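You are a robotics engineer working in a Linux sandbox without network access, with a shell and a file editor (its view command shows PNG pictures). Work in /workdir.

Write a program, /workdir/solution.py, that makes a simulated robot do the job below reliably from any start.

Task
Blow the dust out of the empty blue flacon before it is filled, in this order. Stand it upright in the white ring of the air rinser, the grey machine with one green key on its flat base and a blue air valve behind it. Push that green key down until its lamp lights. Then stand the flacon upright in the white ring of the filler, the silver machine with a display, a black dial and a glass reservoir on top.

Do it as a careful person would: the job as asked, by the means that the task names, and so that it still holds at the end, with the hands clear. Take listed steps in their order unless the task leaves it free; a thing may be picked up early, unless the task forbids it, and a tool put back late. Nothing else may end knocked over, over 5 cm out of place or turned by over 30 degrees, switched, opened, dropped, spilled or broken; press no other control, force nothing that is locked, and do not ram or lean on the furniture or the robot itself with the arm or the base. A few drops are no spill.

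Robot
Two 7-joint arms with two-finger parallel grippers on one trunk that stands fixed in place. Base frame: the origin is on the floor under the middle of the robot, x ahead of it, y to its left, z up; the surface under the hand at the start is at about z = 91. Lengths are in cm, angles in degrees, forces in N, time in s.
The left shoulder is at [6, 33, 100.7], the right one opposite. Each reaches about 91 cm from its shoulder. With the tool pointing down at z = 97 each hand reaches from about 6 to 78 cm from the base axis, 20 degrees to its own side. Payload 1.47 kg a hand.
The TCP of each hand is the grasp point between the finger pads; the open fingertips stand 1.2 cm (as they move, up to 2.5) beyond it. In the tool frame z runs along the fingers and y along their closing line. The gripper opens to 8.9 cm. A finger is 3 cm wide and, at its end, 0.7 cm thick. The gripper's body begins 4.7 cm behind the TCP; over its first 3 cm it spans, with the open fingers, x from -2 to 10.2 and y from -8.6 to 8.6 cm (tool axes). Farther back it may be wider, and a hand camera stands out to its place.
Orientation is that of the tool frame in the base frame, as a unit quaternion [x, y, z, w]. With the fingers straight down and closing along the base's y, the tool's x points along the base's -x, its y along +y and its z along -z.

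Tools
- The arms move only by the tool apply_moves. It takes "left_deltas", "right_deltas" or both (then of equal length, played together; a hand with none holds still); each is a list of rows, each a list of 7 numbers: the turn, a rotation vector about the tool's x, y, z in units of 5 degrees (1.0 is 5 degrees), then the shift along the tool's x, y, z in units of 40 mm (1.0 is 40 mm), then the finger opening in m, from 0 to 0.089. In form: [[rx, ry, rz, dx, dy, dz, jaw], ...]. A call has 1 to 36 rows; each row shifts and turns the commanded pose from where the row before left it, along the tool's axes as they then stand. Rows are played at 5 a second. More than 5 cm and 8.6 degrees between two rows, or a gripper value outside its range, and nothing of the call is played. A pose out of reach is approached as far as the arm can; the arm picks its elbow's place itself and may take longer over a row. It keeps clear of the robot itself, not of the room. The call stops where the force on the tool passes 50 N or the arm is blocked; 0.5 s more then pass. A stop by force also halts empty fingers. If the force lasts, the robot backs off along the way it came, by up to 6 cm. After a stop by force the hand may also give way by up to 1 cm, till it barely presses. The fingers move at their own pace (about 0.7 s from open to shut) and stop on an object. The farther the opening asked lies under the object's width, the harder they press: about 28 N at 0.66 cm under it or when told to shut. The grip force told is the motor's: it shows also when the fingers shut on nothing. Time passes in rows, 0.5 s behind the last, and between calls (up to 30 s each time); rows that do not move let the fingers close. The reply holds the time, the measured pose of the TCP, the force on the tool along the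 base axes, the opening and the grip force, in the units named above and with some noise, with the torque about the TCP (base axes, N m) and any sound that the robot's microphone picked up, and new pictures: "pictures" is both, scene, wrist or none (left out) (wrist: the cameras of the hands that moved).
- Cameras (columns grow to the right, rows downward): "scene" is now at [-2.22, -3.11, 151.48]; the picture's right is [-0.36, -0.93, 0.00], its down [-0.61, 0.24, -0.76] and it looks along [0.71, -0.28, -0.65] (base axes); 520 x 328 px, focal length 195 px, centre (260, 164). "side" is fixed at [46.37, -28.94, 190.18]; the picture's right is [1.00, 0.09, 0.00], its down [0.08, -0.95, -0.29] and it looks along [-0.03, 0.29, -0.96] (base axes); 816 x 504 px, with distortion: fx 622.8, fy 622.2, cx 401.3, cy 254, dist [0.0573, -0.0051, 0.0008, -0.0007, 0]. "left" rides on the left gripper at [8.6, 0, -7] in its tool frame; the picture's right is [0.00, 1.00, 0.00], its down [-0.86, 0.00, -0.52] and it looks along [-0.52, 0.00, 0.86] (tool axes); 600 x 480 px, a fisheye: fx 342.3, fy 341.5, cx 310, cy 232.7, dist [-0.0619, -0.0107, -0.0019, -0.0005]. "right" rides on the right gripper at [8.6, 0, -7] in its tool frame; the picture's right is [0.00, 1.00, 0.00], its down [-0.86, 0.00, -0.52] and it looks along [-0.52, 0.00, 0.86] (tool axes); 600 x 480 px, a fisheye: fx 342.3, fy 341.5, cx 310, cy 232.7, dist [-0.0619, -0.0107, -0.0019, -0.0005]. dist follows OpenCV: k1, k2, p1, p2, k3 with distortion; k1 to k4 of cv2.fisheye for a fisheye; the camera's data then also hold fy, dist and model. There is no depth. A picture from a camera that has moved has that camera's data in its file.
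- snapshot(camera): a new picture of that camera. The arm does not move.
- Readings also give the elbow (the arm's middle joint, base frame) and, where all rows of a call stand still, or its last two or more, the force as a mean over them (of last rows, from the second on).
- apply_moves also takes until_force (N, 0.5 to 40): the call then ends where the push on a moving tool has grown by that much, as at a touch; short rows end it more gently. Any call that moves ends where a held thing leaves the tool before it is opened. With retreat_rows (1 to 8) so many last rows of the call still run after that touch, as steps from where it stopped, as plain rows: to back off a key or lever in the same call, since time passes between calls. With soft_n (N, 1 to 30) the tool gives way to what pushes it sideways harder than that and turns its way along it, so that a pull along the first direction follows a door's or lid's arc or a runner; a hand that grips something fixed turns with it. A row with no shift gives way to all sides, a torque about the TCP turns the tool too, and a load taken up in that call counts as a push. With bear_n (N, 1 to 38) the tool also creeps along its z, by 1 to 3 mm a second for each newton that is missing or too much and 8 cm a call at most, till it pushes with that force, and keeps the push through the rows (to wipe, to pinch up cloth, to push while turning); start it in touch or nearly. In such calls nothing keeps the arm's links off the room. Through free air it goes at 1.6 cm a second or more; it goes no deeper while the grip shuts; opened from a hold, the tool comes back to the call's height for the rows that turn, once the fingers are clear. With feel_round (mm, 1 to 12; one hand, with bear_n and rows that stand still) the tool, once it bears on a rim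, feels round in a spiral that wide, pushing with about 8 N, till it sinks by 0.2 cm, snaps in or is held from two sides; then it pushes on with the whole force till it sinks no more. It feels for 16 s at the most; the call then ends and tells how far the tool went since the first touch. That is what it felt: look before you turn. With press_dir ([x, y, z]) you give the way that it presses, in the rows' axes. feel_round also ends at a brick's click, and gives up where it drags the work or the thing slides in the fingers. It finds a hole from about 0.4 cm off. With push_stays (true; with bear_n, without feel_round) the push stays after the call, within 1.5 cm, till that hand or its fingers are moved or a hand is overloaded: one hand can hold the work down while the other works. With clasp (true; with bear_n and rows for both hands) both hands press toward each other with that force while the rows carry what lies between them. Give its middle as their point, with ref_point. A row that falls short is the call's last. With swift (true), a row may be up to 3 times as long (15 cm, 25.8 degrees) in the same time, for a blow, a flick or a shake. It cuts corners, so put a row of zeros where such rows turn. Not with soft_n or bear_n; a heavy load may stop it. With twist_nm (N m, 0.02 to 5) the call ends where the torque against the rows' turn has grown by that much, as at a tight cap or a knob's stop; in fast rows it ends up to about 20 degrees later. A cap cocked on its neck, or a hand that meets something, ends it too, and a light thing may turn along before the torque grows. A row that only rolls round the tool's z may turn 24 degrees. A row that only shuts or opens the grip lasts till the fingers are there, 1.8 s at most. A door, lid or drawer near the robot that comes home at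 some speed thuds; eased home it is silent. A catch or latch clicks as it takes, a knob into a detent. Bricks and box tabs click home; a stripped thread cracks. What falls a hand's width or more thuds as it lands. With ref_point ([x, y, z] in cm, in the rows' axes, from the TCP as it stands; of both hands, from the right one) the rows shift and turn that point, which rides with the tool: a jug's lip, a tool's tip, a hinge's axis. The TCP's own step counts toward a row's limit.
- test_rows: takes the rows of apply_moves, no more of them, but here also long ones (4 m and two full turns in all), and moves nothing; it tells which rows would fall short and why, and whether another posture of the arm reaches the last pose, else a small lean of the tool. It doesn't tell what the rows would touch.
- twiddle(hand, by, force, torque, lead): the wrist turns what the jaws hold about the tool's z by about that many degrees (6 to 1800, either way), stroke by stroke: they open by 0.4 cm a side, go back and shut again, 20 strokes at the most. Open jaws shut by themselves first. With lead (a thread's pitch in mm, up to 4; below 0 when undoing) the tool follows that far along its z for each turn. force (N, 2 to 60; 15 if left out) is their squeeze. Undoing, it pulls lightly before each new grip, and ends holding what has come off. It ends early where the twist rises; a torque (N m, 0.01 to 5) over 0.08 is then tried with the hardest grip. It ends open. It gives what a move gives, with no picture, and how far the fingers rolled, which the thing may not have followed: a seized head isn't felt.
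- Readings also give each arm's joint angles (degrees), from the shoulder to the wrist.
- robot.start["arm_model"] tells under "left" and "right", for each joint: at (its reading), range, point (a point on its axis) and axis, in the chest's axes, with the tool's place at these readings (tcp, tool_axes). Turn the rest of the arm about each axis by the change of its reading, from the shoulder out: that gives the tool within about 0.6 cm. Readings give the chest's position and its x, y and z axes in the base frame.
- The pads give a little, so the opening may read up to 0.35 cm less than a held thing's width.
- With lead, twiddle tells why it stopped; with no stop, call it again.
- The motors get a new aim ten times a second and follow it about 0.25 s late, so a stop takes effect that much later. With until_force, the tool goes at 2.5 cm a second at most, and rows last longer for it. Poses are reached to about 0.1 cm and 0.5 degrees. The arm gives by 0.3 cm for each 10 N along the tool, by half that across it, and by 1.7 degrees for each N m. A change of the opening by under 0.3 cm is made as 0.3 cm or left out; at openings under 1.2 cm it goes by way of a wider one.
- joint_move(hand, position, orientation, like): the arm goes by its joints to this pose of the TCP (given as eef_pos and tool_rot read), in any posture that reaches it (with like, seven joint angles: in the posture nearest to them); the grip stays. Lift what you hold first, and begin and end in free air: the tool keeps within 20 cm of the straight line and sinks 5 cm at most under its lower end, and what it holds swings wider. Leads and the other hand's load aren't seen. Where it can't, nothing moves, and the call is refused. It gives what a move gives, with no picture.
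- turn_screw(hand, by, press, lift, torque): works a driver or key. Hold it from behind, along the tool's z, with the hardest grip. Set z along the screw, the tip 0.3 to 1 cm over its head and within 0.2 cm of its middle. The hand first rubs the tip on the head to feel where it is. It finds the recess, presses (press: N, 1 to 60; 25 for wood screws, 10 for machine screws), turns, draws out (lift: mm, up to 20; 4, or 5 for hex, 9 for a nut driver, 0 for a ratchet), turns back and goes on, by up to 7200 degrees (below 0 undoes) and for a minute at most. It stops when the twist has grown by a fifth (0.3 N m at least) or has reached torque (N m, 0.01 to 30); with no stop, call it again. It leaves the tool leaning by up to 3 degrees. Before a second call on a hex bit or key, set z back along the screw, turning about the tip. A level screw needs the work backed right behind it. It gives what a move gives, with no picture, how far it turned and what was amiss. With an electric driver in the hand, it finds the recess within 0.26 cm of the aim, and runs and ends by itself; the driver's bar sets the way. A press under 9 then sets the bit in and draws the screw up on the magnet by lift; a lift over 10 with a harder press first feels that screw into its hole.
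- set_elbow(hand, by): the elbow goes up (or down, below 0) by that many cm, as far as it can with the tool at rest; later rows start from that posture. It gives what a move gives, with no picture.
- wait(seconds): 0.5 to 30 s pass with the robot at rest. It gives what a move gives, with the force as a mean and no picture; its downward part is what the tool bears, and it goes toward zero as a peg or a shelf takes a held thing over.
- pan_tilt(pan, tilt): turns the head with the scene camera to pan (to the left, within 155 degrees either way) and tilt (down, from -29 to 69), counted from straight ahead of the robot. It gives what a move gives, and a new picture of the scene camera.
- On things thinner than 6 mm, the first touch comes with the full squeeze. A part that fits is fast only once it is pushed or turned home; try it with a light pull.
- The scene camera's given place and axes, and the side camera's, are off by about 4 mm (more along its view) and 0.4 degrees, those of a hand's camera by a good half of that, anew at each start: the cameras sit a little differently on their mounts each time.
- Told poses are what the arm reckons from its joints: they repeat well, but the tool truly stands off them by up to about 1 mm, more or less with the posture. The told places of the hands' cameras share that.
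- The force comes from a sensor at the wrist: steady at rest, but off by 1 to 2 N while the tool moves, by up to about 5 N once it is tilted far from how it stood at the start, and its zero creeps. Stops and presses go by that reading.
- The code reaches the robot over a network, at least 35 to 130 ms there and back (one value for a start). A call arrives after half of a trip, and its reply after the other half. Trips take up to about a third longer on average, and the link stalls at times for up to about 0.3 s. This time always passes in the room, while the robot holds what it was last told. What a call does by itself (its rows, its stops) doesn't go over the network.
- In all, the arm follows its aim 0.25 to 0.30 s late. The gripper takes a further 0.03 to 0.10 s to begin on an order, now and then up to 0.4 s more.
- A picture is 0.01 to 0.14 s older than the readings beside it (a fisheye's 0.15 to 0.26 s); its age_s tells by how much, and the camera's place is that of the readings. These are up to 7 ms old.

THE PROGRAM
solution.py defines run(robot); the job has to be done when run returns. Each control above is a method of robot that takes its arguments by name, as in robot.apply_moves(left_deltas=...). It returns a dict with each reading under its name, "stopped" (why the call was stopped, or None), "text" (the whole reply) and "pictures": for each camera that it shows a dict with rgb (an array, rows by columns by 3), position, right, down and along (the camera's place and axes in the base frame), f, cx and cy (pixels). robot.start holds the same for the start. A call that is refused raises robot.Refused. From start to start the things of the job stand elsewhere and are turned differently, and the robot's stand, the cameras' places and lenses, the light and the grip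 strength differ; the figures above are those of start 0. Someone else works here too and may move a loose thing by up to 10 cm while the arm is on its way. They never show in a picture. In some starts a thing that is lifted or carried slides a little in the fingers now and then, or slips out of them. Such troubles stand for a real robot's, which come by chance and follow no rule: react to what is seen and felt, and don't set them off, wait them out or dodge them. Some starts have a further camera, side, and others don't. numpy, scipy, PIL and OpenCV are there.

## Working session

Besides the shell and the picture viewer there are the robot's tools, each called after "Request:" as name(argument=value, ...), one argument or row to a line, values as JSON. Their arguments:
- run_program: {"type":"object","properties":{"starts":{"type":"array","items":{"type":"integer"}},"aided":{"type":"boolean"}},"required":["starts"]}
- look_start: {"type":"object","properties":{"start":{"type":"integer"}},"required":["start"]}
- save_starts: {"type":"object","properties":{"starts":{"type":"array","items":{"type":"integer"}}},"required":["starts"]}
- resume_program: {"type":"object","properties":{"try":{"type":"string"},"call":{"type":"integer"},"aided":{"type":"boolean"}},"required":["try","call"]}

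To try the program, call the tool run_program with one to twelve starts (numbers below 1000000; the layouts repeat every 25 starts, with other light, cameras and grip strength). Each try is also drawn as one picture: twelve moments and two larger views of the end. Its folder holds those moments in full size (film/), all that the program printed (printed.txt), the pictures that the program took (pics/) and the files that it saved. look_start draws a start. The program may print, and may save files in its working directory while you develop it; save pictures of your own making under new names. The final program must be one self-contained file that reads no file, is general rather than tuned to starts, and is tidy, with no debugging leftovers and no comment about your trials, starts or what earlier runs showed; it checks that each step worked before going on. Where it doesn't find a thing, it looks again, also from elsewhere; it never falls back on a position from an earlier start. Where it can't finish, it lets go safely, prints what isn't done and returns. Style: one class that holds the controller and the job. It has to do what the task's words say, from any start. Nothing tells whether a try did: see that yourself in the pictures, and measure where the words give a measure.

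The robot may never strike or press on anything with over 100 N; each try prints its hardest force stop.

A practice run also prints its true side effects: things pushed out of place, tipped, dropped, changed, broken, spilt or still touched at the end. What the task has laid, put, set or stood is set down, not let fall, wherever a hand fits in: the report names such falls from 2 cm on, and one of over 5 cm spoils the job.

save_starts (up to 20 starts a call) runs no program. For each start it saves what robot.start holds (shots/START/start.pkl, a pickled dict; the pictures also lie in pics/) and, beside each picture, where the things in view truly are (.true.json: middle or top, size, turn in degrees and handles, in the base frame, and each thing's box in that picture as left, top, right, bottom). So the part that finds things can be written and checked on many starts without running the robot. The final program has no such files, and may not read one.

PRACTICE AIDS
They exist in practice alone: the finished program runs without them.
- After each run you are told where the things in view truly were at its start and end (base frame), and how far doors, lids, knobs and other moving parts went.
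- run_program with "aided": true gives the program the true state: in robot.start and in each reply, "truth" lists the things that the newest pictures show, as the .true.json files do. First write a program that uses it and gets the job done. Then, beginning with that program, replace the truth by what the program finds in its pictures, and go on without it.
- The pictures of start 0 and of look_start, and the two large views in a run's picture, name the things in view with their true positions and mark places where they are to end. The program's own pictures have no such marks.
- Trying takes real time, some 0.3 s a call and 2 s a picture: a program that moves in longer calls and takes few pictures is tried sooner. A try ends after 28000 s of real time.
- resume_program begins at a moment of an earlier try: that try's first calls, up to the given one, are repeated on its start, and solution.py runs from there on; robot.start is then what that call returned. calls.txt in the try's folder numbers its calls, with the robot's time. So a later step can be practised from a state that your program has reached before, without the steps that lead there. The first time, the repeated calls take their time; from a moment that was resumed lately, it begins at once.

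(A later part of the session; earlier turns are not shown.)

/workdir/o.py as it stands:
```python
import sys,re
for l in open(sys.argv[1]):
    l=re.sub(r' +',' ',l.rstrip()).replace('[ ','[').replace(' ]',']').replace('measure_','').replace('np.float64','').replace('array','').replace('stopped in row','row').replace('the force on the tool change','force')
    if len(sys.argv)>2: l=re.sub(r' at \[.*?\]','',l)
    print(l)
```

Request:
run_program(
  starts=[2,4,5,7,9,10,11,12],
  aided=true,
)

```text
start 2: the program ran to its end; ended at 113 s after 82 calls; force stops 0; side effects: none; picture: runs/009_start2/film.png
truly, at the start (base frame, cm): flacon middle [59.8, -0.3, 94.9], turned -108.0 degrees; air rinser nest top [72.0, 23.0, 93.0], turned -90.0 degrees; blow key of the air rinser middle [66.5, 16.4, 93.4], slid to -0.0 (shut 0.0, open 0.3); filler nest top [72.0, -18.0, 93.0], turned -90.0 degrees; dose dial of the flacon filler middle [67.9, -27.8, 97.2], turned to 0.0 degrees (shut 0.0, open 120.0); polishing cloth middle [52.7, 39.3, 91.1], its own corners [[61.0, 30.4, 91.1], [61.5, 47.1, 91.2], [44.8, 47.8, 91.1], [44.3, 31.1, 91.2]], 100% lying open; power switch of the flacon filler middle [71.6, -36.0, 105.9], turned to -0.0 degrees (shut 0.0, open 50.0)
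truly, at the end (base frame, cm): flacon middle [71.9, -17.9, 96.9], turned -113.0 degrees; air rinser nest top [72.0, 23.0, 93.0], turned -90.0 degrees; blow key of the air rinser middle [66.5, 16.4, 93.4], slid to -0.0 (shut 0.0, open 0.3); filler nest top [72.0, -18.0, 93.0], turned -90.0 degrees; polishing cloth middle [52.7, 39.3, 91.1], its own corners [[61.0, 30.4, 91.1], [61.5, 47.1, 91.2], [44.8, 47.8, 91.1], [44.3, 31.1, 91.2]], 100% lying open
truly, parts that move: blow key of the air rinser slides from 0 (shut) to 3 (open) mm: -0 at the start, -0 to 3 on the way, -0 at the end; dose dial of the flacon filler turns from 0 (shut) to 120 (open) degrees: 0 at the start, 0 to 0 on the way, 0 at the end; power switch of the flacon filler turns from 0 (shut) to 50 (open) degrees: -0 at the start, -0 to -0 on the way, -0 at the end; air valve of the air rinser turns from 0 (shut) to 90 (open) degrees: 90 at the start, 90 to 90 on the way, 90 at the end; top left bottling bench drawer slides from 0 (shut) to 475 (open) mm: 0 at the start, 0 to 0 on the way, 0 at the end; second left bottling bench drawer slides from 0 (shut) to 475 (open) mm: 0 at the start, 0 to 0 on the way, 0 at the end; fill key of the flacon filler slides from 0 (shut) to 3 (open) mm: -0 at the start, -0 to -0 on the way, -0 at the end
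Done: the flacon is blown out and stands in the filler's ring.
time
113.1

start 4: the program ran to its end; ended at 127 s after 88 calls; force stops 0; side effects: none; picture: runs/009_start4/film.png
truly, at the start (base frame, cm): flacon middle [38.6, -4.5, 94.9], turned 105.0 degrees; air rinser nest top [62.0, 23.0, 93.0], turned -90.0 degrees; blow key of the air rinser middle [56.5, 16.4, 93.4], slid to -0.0 (shut 0.0, open 0.3); filler nest top [62.0, -18.0, 93.0], turned -90.0 degrees; dose dial of the flacon filler middle [57.9, -27.8, 97.2], turned to 0.0 degrees (shut 0.0, open 120.0); power switch of the flacon filler middle [61.6, -36.0, 105.9], turned to -0.0 degrees (shut 0.0, open 50.0); spray head middle [43.0, -43.6, 99.4], turned 90.0 degrees; fill key of the flacon filler middle [58.6, -35.5, 95.8], slid to -0.0 (shut 0.0, open 0.3); flacon middle [43.0, -43.6, 94.9], turned 90.0 degrees
truly, at the end (base frame, cm): flacon middle [61.9, -17.9, 96.9], turned 106.0 degrees; air rinser nest top [62.0, 23.0, 93.0], turned -90.0 degrees; blow key of the air rinser middle [56.5, 16.4, 93.4], slid to -0.0 (shut 0.0, open 0.3); filler nest top [62.0, -18.0, 93.0], turned -90.0 degrees; dose dial of the flacon filler middle [57.9, -27.8, 97.2], turned to 0.0 degrees (shut 0.0, open 120.0); polishing cloth middle [42.7, 39.3, 91.1], its own corners [[51.0, 30.4, 91.1], [51.5, 47.1, 91.2], [34.8, 47.8, 91.1], [34.3, 31.1, 91.2]], 100% lying open; power switch of the flacon filler middle [61.6, -36.0, 105.9], turned to -0.0 degrees (shut 0.0, open 50.0); spray head middle [43.0, -43.6, 99.4], turned 90.0 degrees; fill key of the flacon filler middle [58.6, -35.5, 95.8], slid to -0.0 (shut 0.0, open 0.3); flacon middle [43.0, -43.6, 94.9],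 turned 90.0 degrees
truly, parts that move: blow key of the air rinser slides from 0 (shut) to 3 (open) mm: -0 at the start, -0 to 3 on the way, -0 at the end; dose dial of the flacon filler turns from 0 (shut) to 120 (open) degrees: 0 at the start, 0 to 0 on the way, 0 at the end; power switch of the flacon filler turns from 0 (shut) to 50 (open) degrees: -0 at the start, -0 to -0 on the way, -0 at the end; fill key of the flacon filler slides from 0 (shut) to 3 (open) mm: -0 at the start, -0 to -0 on the way, -0 at the end; air valve of the air rinser turns from 0 (shut) to 90 (open) degrees: 90 at the start, 90 to 90 on the way, 90 at the end; top left bottling bench drawer slides from 0 (shut) to 475 (open) mm: 0 at the start, 0 to 0 on the way, 0 at the end; second left bottling bench drawer slides from 0 (shut) to 475 (open) mm: 0 at the start, 0 to 0 on the way, 0 at the end
Setback: the flacon is not where it was.
Done: the flacon is blown out and stands in the filler's ring.
time
127.2

start 5: the program ran to its end; ended at 111 s after 80 calls; force stops 0; side effects: none; picture: runs/009_start5/film.png
truly, at the start (base frame, cm): flacon middle [52.3, 4.8, 94.9], turned 64.0 degrees; air rinser nest top [77.0, 18.0, 93.0], turned -90.0 degrees; blow key of the air rinser middle [71.5, 11.4, 93.4], slid to -0.0 (shut 0.0, open 0.3); filler nest top [77.0, -23.0, 93.0], turned -90.0 degrees
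truly, at the end (base frame, cm): flacon middle [76.9, -23.1, 96.9], turned 64.0 degrees; air rinser nest top [77.0, 18.0, 93.0], turned -90.0 degrees; blow key of the air rinser middle [71.5, 11.4, 93.4], slid to -0.0 (shut 0.0, open 0.3); filler nest top [77.0, -23.0, 93.0], turned -90.0 degrees
truly, parts that move: blow key of the air rinser slides from 0 (shut) to 3 (open) mm: -0 at the start, -0 to 3 on the way, -0 at the end; air valve of the air rinser turns from 0 (shut) to 90 (open) degrees: 90 at the start, 90 to 90 on the way, 90 at the end; top left bottling bench drawer slides from 0 (shut) to 475 (open) mm: 0 at the start, 0 to 0 on the way, 0 at the end; second left bottling bench drawer slides from 0 (shut) to 475 (open) mm: 0 at the start, 0 to 0 on the way, 0 at the end; dose dial of the flacon filler turns from 0 (shut) to 120 (open) degrees: 0 at the start, 0 to 0 on the way, 0 at the end; power switch of the flacon filler turns from 0 (shut) to 50 (open) degrees: -0 at the start, -0 to -0 on the way, -0 at the end; fill key of the flacon filler slides from 0 (shut) to 3 (open) mm: -0 at the start, -0 to -0 on the way, -0 at the end
Done: the flacon is blown out and stands in the filler's ring.
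time
111.3

start 7: the program ran to its end; ended at 149 s after 114 calls; force stops 0; side effects: none; picture: runs/009_start7/film.png
truly, at the start (base frame, cm): flacon middle [49.7, -8.7, 94.9], turned -158.0 degrees; air rinser nest top [67.0, 8.0, 93.0], turned -90.0 degrees; blow key of the air rinser middle [61.5, 1.4, 93.4], slid to -0.0 (shut 0.0, open 0.3); filler nest top [67.0, -33.0, 93.0], turned -90.0 degrees; polishing cloth middle [47.7, 24.3, 91.1], its own corners [[56.0, 15.4, 91.1], [56.5, 32.1, 91.2], [39.8, 32.8, 91.1], [39.3, 16.1, 91.2]], 100% lying open
truly, at the end (base frame, cm): flacon middle [67.1, -33.0, 96.9], turned -144.0 degrees; air rinser nest top [67.0, 8.0, 93.0], turned -90.0 degrees; blow key of the air rinser middle [61.5, 1.4, 93.4], slid to -0.0 (shut 0.0, open 0.3); filler nest top [67.0, -33.0, 93.0], turned -90.0 degrees; polishing cloth middle [47.7, 24.3, 91.1], its own corners [[56.0, 15.4, 91.1], [56.5, 32.1, 91.2], [39.8, 32.8, 91.1], [39.3, 16.1, 91.2]], 100% lying open
truly, parts that move: blow key of the air rinser slides from 0 (shut) to 3 (open) mm: -0 at the start, -0 to 3 on the way, -0 at the end; air valve of the air rinser turns from 0 (shut) to 90 (open) degrees: 90 at the start, 90 to 90 on the way, 90 at the end; top left bottling bench drawer slides from 0 (shut) to 475 (open) mm: 0 at the start, 0 to 0 on the way, 0 at the end; second left bottling bench drawer slides from 0 (shut) to 475 (open) mm: 0 at the start, 0 to 0 on the way, 0 at the end; dose dial of the flacon filler turns from 0 (shut) to 120 (open) degrees: 0 at the start, 0 to 0 on the way, 0 at the end; power switch of the flacon filler turns from 0 (shut) to 50 (open) degrees: -0 at the start, -0 to -0 on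 the way, -0 at the end; fill key of the flacon filler slides from 0 (shut) to 3 (open) mm: -0 at the start, -0 to -0 on the way, -0 at the end
Setback: the carry was stopped (stopped in row 13 (right hand): the held thing left the tool; the commanded po
Setback: the carry was stopped (stopped in row 6 (right hand): the held thing left the tool; the commanded pos
Done: the flacon is blown out and stands in the filler's ring.
time
148.9

start 9: the program ran to its end; ended at 126 s after 88 calls; force stops 0; side effects: none; picture: runs/009_start9/film.png
truly, at the start (base frame, cm): flacon middle [37.0, 16.9, 94.9], turned 62.0 degrees; air rinser nest top [57.0, 18.0, 93.0], turned -90.0 degrees; blow key of the air rinser middle [51.5, 11.4, 93.4], slid to -0.0 (shut 0.0, open 0.3); filler nest top [57.0, -23.0, 93.0], turned -90.0 degrees; polishing cloth middle [37.7, 34.3, 91.1], its own corners [[46.0, 25.4, 91.1], [46.5, 42.1, 91.2], [29.8, 42.8, 91.1], [29.3, 26.1, 91.2]], 100% lying open; air valve of the air rinser middle [70.8, 18.0, 113.5], turned to 90.0 degrees (shut 0.0, open 90.0)
truly, at the end (base frame, cm): flacon middle [57.0, -23.0, 96.9], turned 2.0 degrees; air rinser nest top [57.0, 18.0, 93.0], turned -90.0 degrees; blow key of the air rinser middle [51.5, 11.4, 93.4], slid to -0.0 (shut 0.0, open 0.3); filler nest top [57.0, -23.0, 93.0], turned -90.0 degrees; polishing cloth middle [37.7, 34.3, 91.1], its own corners [[46.0, 25.4, 91.1], [46.5, 42.1, 91.2], [29.8, 42.8, 91.1], [29.3, 26.1, 91.2]], 100% lying open; dose dial of the flacon filler middle [52.9, -32.8, 97.2], turned to 0.0 degrees (shut 0.0, open 120.0); power switch of the flacon filler middle [56.6, -41.0, 105.9], turned to -0.0 degrees (shut 0.0,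 open 50.0); fill key of the flacon filler middle [53.6, -40.5, 95.8], slid to -0.0 (shut 0.0, open 0.3)
truly, parts that move: blow key of the air rinser slides from 0 (shut) to 3 (open) mm: -0 at the start, -0 to 3 on the way, -0 at the end; air valve of the air rinser turns from 0 (shut) to 90 (open) degrees: 90 at the start, 90 to 90 on the way, 90 at the end; dose dial of the flacon filler turns from 0 (shut) to 120 (open) degrees: 0 at the start, 0 to 0 on the way, 0 at the end; power switch of the flacon filler turns from 0 (shut) to 50 (open) degrees: -0 at the start, -0 to -0 on the way, -0 at the end; fill key of the flacon filler slides from 0 (shut) to 3 (open) mm: -0 at the start, -0 to -0 on the way, -0 at the end; top left bottling bench drawer slides from 0 (shut) to 475 (open) mm: 0 at the start, 0 to 0 on the way, 0 at the end; second left bottling bench drawer slides from 0 (shut) to 475 (open) mm: 0 at the start, 0 to 0 on the way, 0 at the end
Setback: the flacon is not where it was.
Done: the flacon is blown out and stands in the filler's ring.
time
125.7

start 10: the program ran to its end; ended at 164 s after 121 calls; force stops 0; side effects: none; picture: runs/009_start10/film.png
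truly, at the start (base frame, cm): flacon middle [46.0, -3.6, 94.9], turned 91.0 degrees; air rinser nest top [67.0, 18.0, 93.0], turned -90.0 degrees; blow key of the air rinser middle [61.5, 11.4, 93.4], slid to -0.0 (shut 0.0, open 0.3); filler nest top [67.0, -23.0, 93.0], turned -90.0 degrees; dose dial of the flacon filler middle [62.9, -32.8, 97.2], turned to 0.0 degrees (shut 0.0, open 120.0); power switch of the flacon filler middle [66.6, -41.0, 105.9], turned to -0.0 degrees (shut 0.0, open 50.0); fill key of the flacon filler middle [63.6, -40.5, 95.8], slid to -0.0 (shut 0.0, open 0.3)
truly, at the end (base frame, cm): flacon middle [66.9, -22.8, 96.9], turned 92.0 degrees; air rinser nest top [67.0, 18.0, 93.0], turned -90.0 degrees; blow key of the air rinser middle [61.5, 11.4, 93.4], slid to -0.0 (shut 0.0, open 0.3); filler nest top [67.0, -23.0, 93.0], turned -90.0 degrees; polishing cloth middle [47.7, 34.2, 91.1], its own corners [[56.0, 25.4, 91.1], [56.6, 42.1, 91.2], [39.9, 42.8, 91.1], [39.3, 26.1, 91.2]], 100% lying open; dose dial of the flacon filler middle [62.9, -32.8, 97.2], turned to 0.0 degrees (shut 0.0, open 120.0)
truly, parts that move: blow key of the air rinser slides from 0 (shut) to 3 (open) mm: -0 at the start, -0 to 3 on the way, -0 at the end; dose dial of the flacon filler turns from 0 (shut) to 120 (open) degrees: 0 at the start, 0 to 0 on the way, 0 at the end; power switch of the flacon filler turns from 0 (shut) to 50 (open) degrees: -0 at the start, -0 to -0 on the way, -0 at the end; fill key of the flacon filler slides from 0 (shut) to 3 (open) mm: -0 at the start, -0 to -0 on the way, -0 at the end; air valve of the air rinser turns from 0 (shut) to 90 (open) degrees: 90 at the start, 90 to 90 on the way, 90 at the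 end; top left bottling bench drawer slides from 0 (shut) to 475 (open) mm: 0 at the start, 0 to 0 on the way, 0 at the end; second left bottling bench drawer slides from 0 (shut) to 475 (open) mm: 0 at the start, 0 to 0 on the way, 0 at the end
Setback: the carry was stopped (stopped in row 12 (right hand): the held thing left the tool; the commanded po
Setback: the flacon has slid in the fingers.
Done: the flacon is blown out and stands in the filler's ring.
time
163.7

start 11: the program ran to its end; ended at 114 s after 78 calls; force stops 0; side effects: none; picture: runs/009_start11/film.png
truly, at the start (base frame, cm): flacon middle [44.3, 13.3, 94.9], turned -99.0 degrees; air rinser nest top [67.0, 18.0, 93.0], turned -90.0 degrees; blow key of the air rinser middle [61.5, 11.4, 93.4], slid to -0.0 (shut 0.0, open 0.3); filler nest top [67.0, -23.0, 93.0], turned -90.0 degrees; polishing cloth middle [47.7, 34.3, 91.1], its own corners [[56.0, 25.4, 91.1], [56.5, 42.1, 91.2], [39.8, 42.8, 91.1], [39.3, 26.1, 91.2]], 100% lying open
truly, at the end (base frame, cm): flacon middle [67.0, -22.8, 96.9], turned -116.0 degrees; air rinser nest top [67.0, 18.0, 93.0], turned -90.0 degrees; blow key of the air rinser middle [61.5, 11.4, 93.4], slid to -0.0 (shut 0.0, open 0.3); filler nest top [67.0, -23.0, 93.0], turned -90.0 degrees; polishing cloth middle [47.7, 34.3, 91.1], its own corners [[56.0, 25.4, 91.1], [56.5, 42.1, 91.2], [39.8, 42.8, 91.1], [39.3, 26.1, 91.2]], 100% lying open; dose dial of the flacon filler middle [62.9, -32.8, 97.2], turned to 0.0 degrees (shut 0.0, open 120.0)
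truly, parts that move: blow key of the air rinser slides from 0 (shut) to 3 (open) mm: -0 at the start, -0 to 3 on the way, -0 at the end; dose dial of the flacon filler turns from 0 (shut) to 120 (open) degrees: 0 at the start, 0 to 0 on the way, 0 at the end; air valve of the air rinser turns from 0 (shut) to 90 (open) degrees: 90 at the start, 90 to 90 on the way, 90 at the end; top left bottling bench drawer slides from 0 (shut) to 475 (open) mm: 0 at the start, 0 to 0 on the way, 0 at the end; second left bottling bench drawer slides from 0 (shut) to 475 (open) mm: 0 at the start, 0 to 0 on the way, 0 at the end; power switch of the flacon filler turns from 0 (shut) to 50 (open) degrees: -0 at the start, -0 to -0 on the way, -0 at the end; fill key of the flacon filler slides from 0 (shut) to 3 (open) mm: -0 at the start, -0 to -0 on the way, -0 at the end
Done: the flacon is blown out and stands in the filler's ring.
time
113.6

start 12: the program ran to its end; ended at 115 s after 79 calls; force stops 0; side effects: none; picture: runs/009_start12/film.png
truly, at the start (base frame, cm): flacon middle [34.1, -36.5, 94.9], turned -145.0 degrees; air rinser nest top [52.0, 18.0, 93.0], turned -90.0 degrees; blow key of the air rinser middle [46.5, 11.4, 93.4], slid to -0.0 (shut 0.0, open 0.3); filler nest top [52.0, -23.0, 93.0], turned -90.0 degrees; power switch of the flacon filler middle [51.6, -41.0, 105.9], turned to -0.0 degrees (shut 0.0, open 50.0); dose dial of the flacon filler middle [47.9, -32.8, 97.2], turned to 0.0 degrees (shut 0.0, open 120.0); air valve of the air rinser middle [65.8, 18.0, 113.5], turned to 90.0 degrees (shut 0.0, open 90.0); fill key of the flacon filler middle [48.6, -40.5, 95.8], slid to -0.0 (shut 0.0, open 0.3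); polishing cloth middle [32.7, 34.3, 91.1], its own corners [[41.0, 25.4, 91.1], [41.5, 42.1, 91.2], [24.8, 42.8, 91.1], [24.3, 26.1, 91.2]], 100% lying open; top left bottling bench drawer middle [47.7, 13.6, 78.7], slid to 0.0 (shut 0.0, open 47.5)
truly, at the end (base frame, cm): flacon middle [52.1, -23.0, 96.9], turned -95.0 degrees; air rinser nest top [52.0, 18.0, 93.0], turned -90.0 degrees; blow key of the air rinser middle [46.5, 11.4, 93.4], slid to -0.0 (shut 0.0, open 0.3); filler nest top [52.0, -23.0, 93.0], turned -90.0 degrees; polishing cloth middle [32.7, 34.3, 91.1], its own corners [[41.0, 25.4, 91.1], [41.5, 42.1, 91.2], [24.8, 42.8, 91.1], [24.3, 26.1, 91.2]], 100% lying open; dose dial of the flacon filler middle [47.9, -32.8, 97.2], turned to 0.0 degrees (shut 0.0, open 120.0); power switch of the flacon filler middle [51.6, -41.0, 105.9], turned to -0.0 degrees (shut 0.0, open 50.0); fill key of the flacon filler middle [48.6, -40.5, 95.8], slid to -0.0 (shut 0.0, open 0.3); air valve of the air rinser middle [65.8, 18.0, 113.5], turned to 90.0 degrees (shut 0.0, open 90.0)
truly, parts that move: blow key of the air rinser slides from 0 (shut) to 3 (open) mm: -0 at the start, -0 to 3 on the way, -0 at the end; power switch of the flacon filler turns from 0 (shut) to 50 (open) degrees: -0 at the start, -0 to -0 on the way, -0 at the end; dose dial of the flacon filler turns from 0 (shut) to 120 (open) degrees: 0 at the start, 0 to 0 on the way, 0 at the end; air valve of the air rinser turns from 0 (shut) to 90 (open) degrees: 90 at the start, 90 to 90 on the way, 90 at the end; fill key of the flacon filler slides from 0 (shut) to 3 (open) mm: -0 at the start, -0 to -0 on the way, -0 at the end; top left bottling bench drawer slides from 0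 (shut) to 475 (open) mm: 0 at the start, 0 to 0 on the way, 0 at the end; second left bottling bench drawer slides from 0 (shut) to 475 (open) mm: 0 at the start, 0 to 0 on the way, 0 at the end; pump switch of the vacuum tester turns from 0 (shut) to 50 (open) degrees: -0 at the start, -0 to -0 on the way, -0 at the end
Done: the flacon is blown out and stands in the filler's ring.
time
114.8
```

```bash
cd /workdir && for s in 7 10; do echo == $s; python o.py runs/009_start$s/out.txt | grep -vE 'standing|stands_in|glow|plan|ring ' | cut -c1-150; done; grep -h -E 'glow|key fac' runs/009*/out.txt | tr -s ' \n' ' '
```

```text
== 7
 0 6.4 survey q0.81 op8.87 at [49.69 -9.04 91.08] rel [15.56 2.29 -30.96] ax [2.3 0.6] err [0.18 -0.3 0.08] tilt 0
 2 13.8 close_in q0.70 op8.87 at [49.39 -8.8 91.34] rel [7.67 -0.14 -14.67] ax [-0.9 -0.2] err [-0.24 -0.29 0.34] tilt 0
 8 24.1 hold q0.66 op4.22 at [49.23 -8.94 91.38] rel [1.2 -0.25 -4.71] ax [0.5 0.2] err [-0.22 -0.25 0.38] tilt 0
 9 26.2 hold q0.73 op4.22 at [49.29 -8.93 94.82] rel [1.31 -0.23 -4.71] ax [-0.8 0.1] err [-0.21 -0.29 0.32] tilt 1
 10 29.4 hold q0.66 op4.22 at [53.24 7.39 94.85] rel [1.25 -0.27 -4.69] ax [-0.1 0.4] err [-0.23 -0.22 0.35] tilt 1
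 11 32.0 hold q0.68 op4.22 at [60.35 7.62 94.84] rel [1.13 -0.26 -4.74] ax [1.2 0.4] err [-0.22 -0.3 0.34] tilt 1
 12 35.5 hold q0.67 op4.22 at [66.7 7.67 94.93] rel [1.23 -0.27 -4.71] ax [0.3 0.5] err [-0.24 -0.24 0.33] tilt 1
 stop row 14 (right hand): force [-0.8, -0.1, 0.9] []
 13 39.1 hold q0.74 op4.15 at [66.63 7.66 93.45] rel [1.15 -0.29 -4.66] ax [1.6 0.8] err [-0.22 -0.24 0.45] tilt 0
 blow #0/4 room 1.3 strain 0.0 travel 1.6
 key facing 1.1
 stop None [-1.7, -1.6, 5.4] ['heard: click']
 21 66.3 close_in q0.62 op8.87 at [67.07 7.54 93.42] rel [11.54 -0.28 -12.62] ax [-3.8 0.3] err [-0.25 -0.35 0.41] tilt 0
 27 77.9 hold q0.68 op4.39 at [66.7 7.53 93.41] rel [1.14 -0.22 -4.65] ax [1.1 -0.3] err [-0.26 -0.23 0.41] tilt 0
 28 79.5 hold q0.64 op4.39 at [66.83 7.53 94.85] rel [1.35 -0.25 -4.64] ax [-1.1 -0.1] err [-0.29 -0.25 0.35] tilt 1
 stop row 13 (right hand): the held thing left the tool [-0.4, -0.6, -0.2] []
Setback: the carry was stopped (row 13 (right hand): the held thing left the tool; the commanded pose is now the measured one).
 29 89.0 survey q0.70 op8.87 at [52.65 7.23 91.19] rel [17.13 18.81 -30.8] ax [2.4 1.6] err [-0.05 -0.38 0.18] tilt 0
 30 92.0 close_in q0.63 op8.87 at [52.62 7.36 91.39] rel [8.02 0.09 -14.63] ax [-4.2 -0.1] err [-0.57 -0.35 0.38] tilt 0
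 36 102.1 hold q0.65 op4.35 at [52.42 7.19 91.36] rel [1.13 -0.21 -4.69] ax [2.7 -0.1] err [-0.3 -0.22 0.35] tilt 0
 stop row 6 (right hand): the held thing left the tool; [-0.7, -0.5, -0.4] []
Setback: the carry was stopped (row 6 (right hand): the held thing left the tool; the commanded pose is now the measured one).
 37 110.2 survey q0.69 op8.87 at [52.67 7.08 91.12] rel [17.08 18.63 -30.87] ax [2.4 1.8] err [0.07 -0.31 0.11] tilt 0
 38 113.2 close_in q0.66 op8.87 at [52.5 7.15 91.39] rel [7.84 -0.05 -14.6] ax [-2.7 0.1] err [-0.48 -0.34 0.38] tilt 0
 44 123.3 hold q0.65 op4.32 at [52.58 6.89 91.36] rel [1.33 -0.26 -4.71] ax [0.3 0.1] err [-0.31 -0.2 0.36] tilt 1
 45 125.3 hold q0.65 op4.32 at [52.63 6.89 94.89] rel [1.45 -0.27 -4.58] ax [-0.8 0.4] err [-0.22 -0.28 0.39] tilt 1
 46 131.8 hold q0.61 op4.32 at [53.23 -33.55 94.93] rel [1.38 -0.25 -4.64] ax [0.4 0.5] err [-0.27 -0.22 0.33] tilt 1
 47 134.3 hold q0.67 op4.32 at [60.45 -33.22 94.49] rel [1.3 -0.23 -4.64] ax [1.4 0.4] err [-0.29 -0.23 0.38] tilt 1
 48 137.9 hold q0.72 op4.32 at [66.71 -33.17 94.58] rel [1.37 -0.26 -4.63] ax [-0.1 0.2] err [-0.32 -0.28 0.38] tilt 1
 stop row 13 (right hand): force [-0.9, 0.0, 0.3] []
 49 141.2 hold q0.68 op4.32 at [66.81 -33.22 93.48] rel [1.41 -0.27 -4.56] ax [0.5 0.3] err [-0.17 -0.28 0.48] tilt 1
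Done: the flacon is blown out and stands in the filler's ring.
== 10
 0 6.5 survey q0.83 op8.88 at [45.76 -3.38 91.03] rel [11.12 7.6 -31.] ax [0.8 0.2] err [-0.2 0.22 0.03] tilt 0
 2 14.4 close_in q0.74 op8.88 at [45.89 -3.32 91.] rel [8.19 0.07 -15.03] ax [-2. 0.5] err [-0.4 0.17 0.] tilt 0
 8 25.0 hold q0.69 op4.40 at [46.02 -3.16 90.98] rel [1.18 0.1 -5.06] ax [0.2 0.6] err [-0.35 0.18 -0.02] tilt 0
 9 27.4 hold q0.73 op4.40 at [45.93 -3.13 94.5] rel [1.17 0.11 -5.07] ax [0.9 0.8] err [-0.24 0.16 -0.] tilt 0
 stop row 12 (right hand): the held thing left the tool [1.1, -0.4, 0.5] []
Setback: the carry was stopped (row 12 (right hand): the held thing left the tool; the commanded pose is now the measured one).
 10 37.1 survey q0.70 op8.88 at [51.76 13.25 91.17] rel [15.62 24.73 -30.83] ax [0.5 0.6] err [-0.42 0.15 0.17] tilt 0
 11 40.5 close_in q0.70 op8.88 at [51.7 13.31 91.03] rel [8.07 -0.01 -14.85] ax [-0.8 0.4] err [-0.59 0.15 0.03] tilt 0
 17 51.2 hold q0.70 op4.31 at [52.1 13.42 90.98] rel [1.38 0.09 -4.98] ax [0.1 0.2] err [-0.23 0.2 -0.02] tilt 0
 18 53.5 hold q0.69 op4.23 at [51.9 13.44 93.01] rel [1.16 0.08 -6.46] ax [1.5 0.7] err [-0.34 0.22 -0.09] tilt 1
Setback: the flacon has slid in the fingers.
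 stop row 18 (right hand): force [1.7, 0.0, 0.5] []
 19 66.1 survey q0.70 op8.88 at [51.63 13.32 91.17] rel [15.41 24.77 -30.93] ax [0.8 1.2] err [-0.42 0.16 0.17] tilt 0
 20 69.5 close_in q0.67 op8.88 at [51.73 13.46 90.92] rel [8.25 0.04 -15.12] ax [0.5 0.] err [-0.37 0.19 -0.08] tilt 0
 26 80.1 hold q0.69 op4.28 at [51.89 13.56 90.98] rel [1.32 0.1 -5.02] ax [1.4 0.2] err [-0.25 0.21 -0.02] tilt 0
 27 82.5 hold q0.62 op4.28 at [51.95 13.58 94.41] rel [1.44 0.07 -5.06] ax [-1.1 0.3] err [-0.25 0.17 -0.09] tilt 1
 28 84.1 hold q0.69 op4.28 at [53.08 18.06 94.53] rel [1.39 0.11 -5.04] ax [-0.4 0.2] err [-0.24 0.18 -0.07] tilt 1
 29 86.8 hold q0.69 op4.17 at [60.26 18.22 94.47] rel [1.35 0.16 -5.03] ax [1.9 -0.2] err [-0.21 0.21 -0.04] tilt 1
 30 90.5 hold q0.70 op4.17 at [66.58 18.39 94.46] rel [1.36 0.14 -5.06] ax [1.7 -0.6] err [-0.2 0.26 -0.04] tilt 1
 stop row 15 (right hand): force [0.9, 0.1, 0.6] []
 31 94.3 hold q0.69 op4.17 at [66.64 18.34 92.98] rel [1.36 0.16 -5.] ax [1.4 -0.4] err [-0.26 0.22 -0.02] tilt 1
 blow #0/4 room 1.3 strain 0.0 travel 1.1
 key facing 1.2
 stop None [-0.3, -0.9, 4.7] ['heard: click']
 39 122.0 close_in q0.67 op8.88 at [66.81 18.13 92.99] rel [11.39 -0.18 -13.11] ax [1.4 2.2] err [-0.09 0.21 -0.01] tilt 0
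 45 133.9 hold q0.68 op4.12 at [66.85 18.4 93.09] rel [1.52 0.05 -5.02] ax [0. 0.6] err [-0.11 0.26 0.09] tilt 1
 46 135.4 hold q0.67 op4.12 at [66.92 18.41 94.34] rel [1.58 0.04 -5.14] ax [-1.1 0.5] err [-0.14 0.16 -0.06] tilt 1
 47 138.8 hold q0.59 op4.12 at [52.23 18.02 94.43] rel [1.43 0.06 -5.17] ax [0.7 0.7] err [-0.1 0.2 -0.07] tilt 1
 48 145.3 hold q0.65 op4.12 at [53.14 -22.97 94.25] rel [1.31 0.06 -5.17] ax [0.3 0.9] err [-0.2 0.23 -0.06] tilt 1
 49 146.5 hold q0.63 op4.12 at [53.21 -22.96 94.46] rel [1.39 0.05 -5.12] ax [0.4 1.2] err [-0.22 0.25 -0.04] tilt 1
 50 149.1 hold q0.70 op4.12 at [60.37 -22.86 94.1] rel [1.32 0.03 -5.13] ax [1.2 1.3] err [-0.22 0.24 -0.] tilt 1
 51 152.8 hold q0.72 op4.12 at [66.63 -22.64 94.25] rel [1.26 0.02 -5.12] ax [1.4 1.5] err [-0.22 0.17 -0.05] tilt 2
 stop row 12 (right hand): force [1.3, 0.4, 1.1] []
 52 156.0 hold q0.73 op4.12 at [66.89 -22.62 93.04] rel [1.5 0.08 -5.1] ax [0.3 0.8] err [-0.08 0.31 0.04] tilt 1
Done: the flacon is blown out and stands in the filler's ring.
 key facing 1.2 glow 0.000 glow 0.074 key facing -2.4 glow 0.000 glow 0.071 key facing 0.1 glow 0.000 glow 0.064 key facing -0.1 glow 0.000 glow 0.059 key facing 0.4 glow 0.000 glow 0.076 key facing -0.8 glow 0.000 glow 0.081 key facing 1.1 glow 0.000 glow 0.071 key facing -0.5 glow 0.000 glow 0.066 
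```

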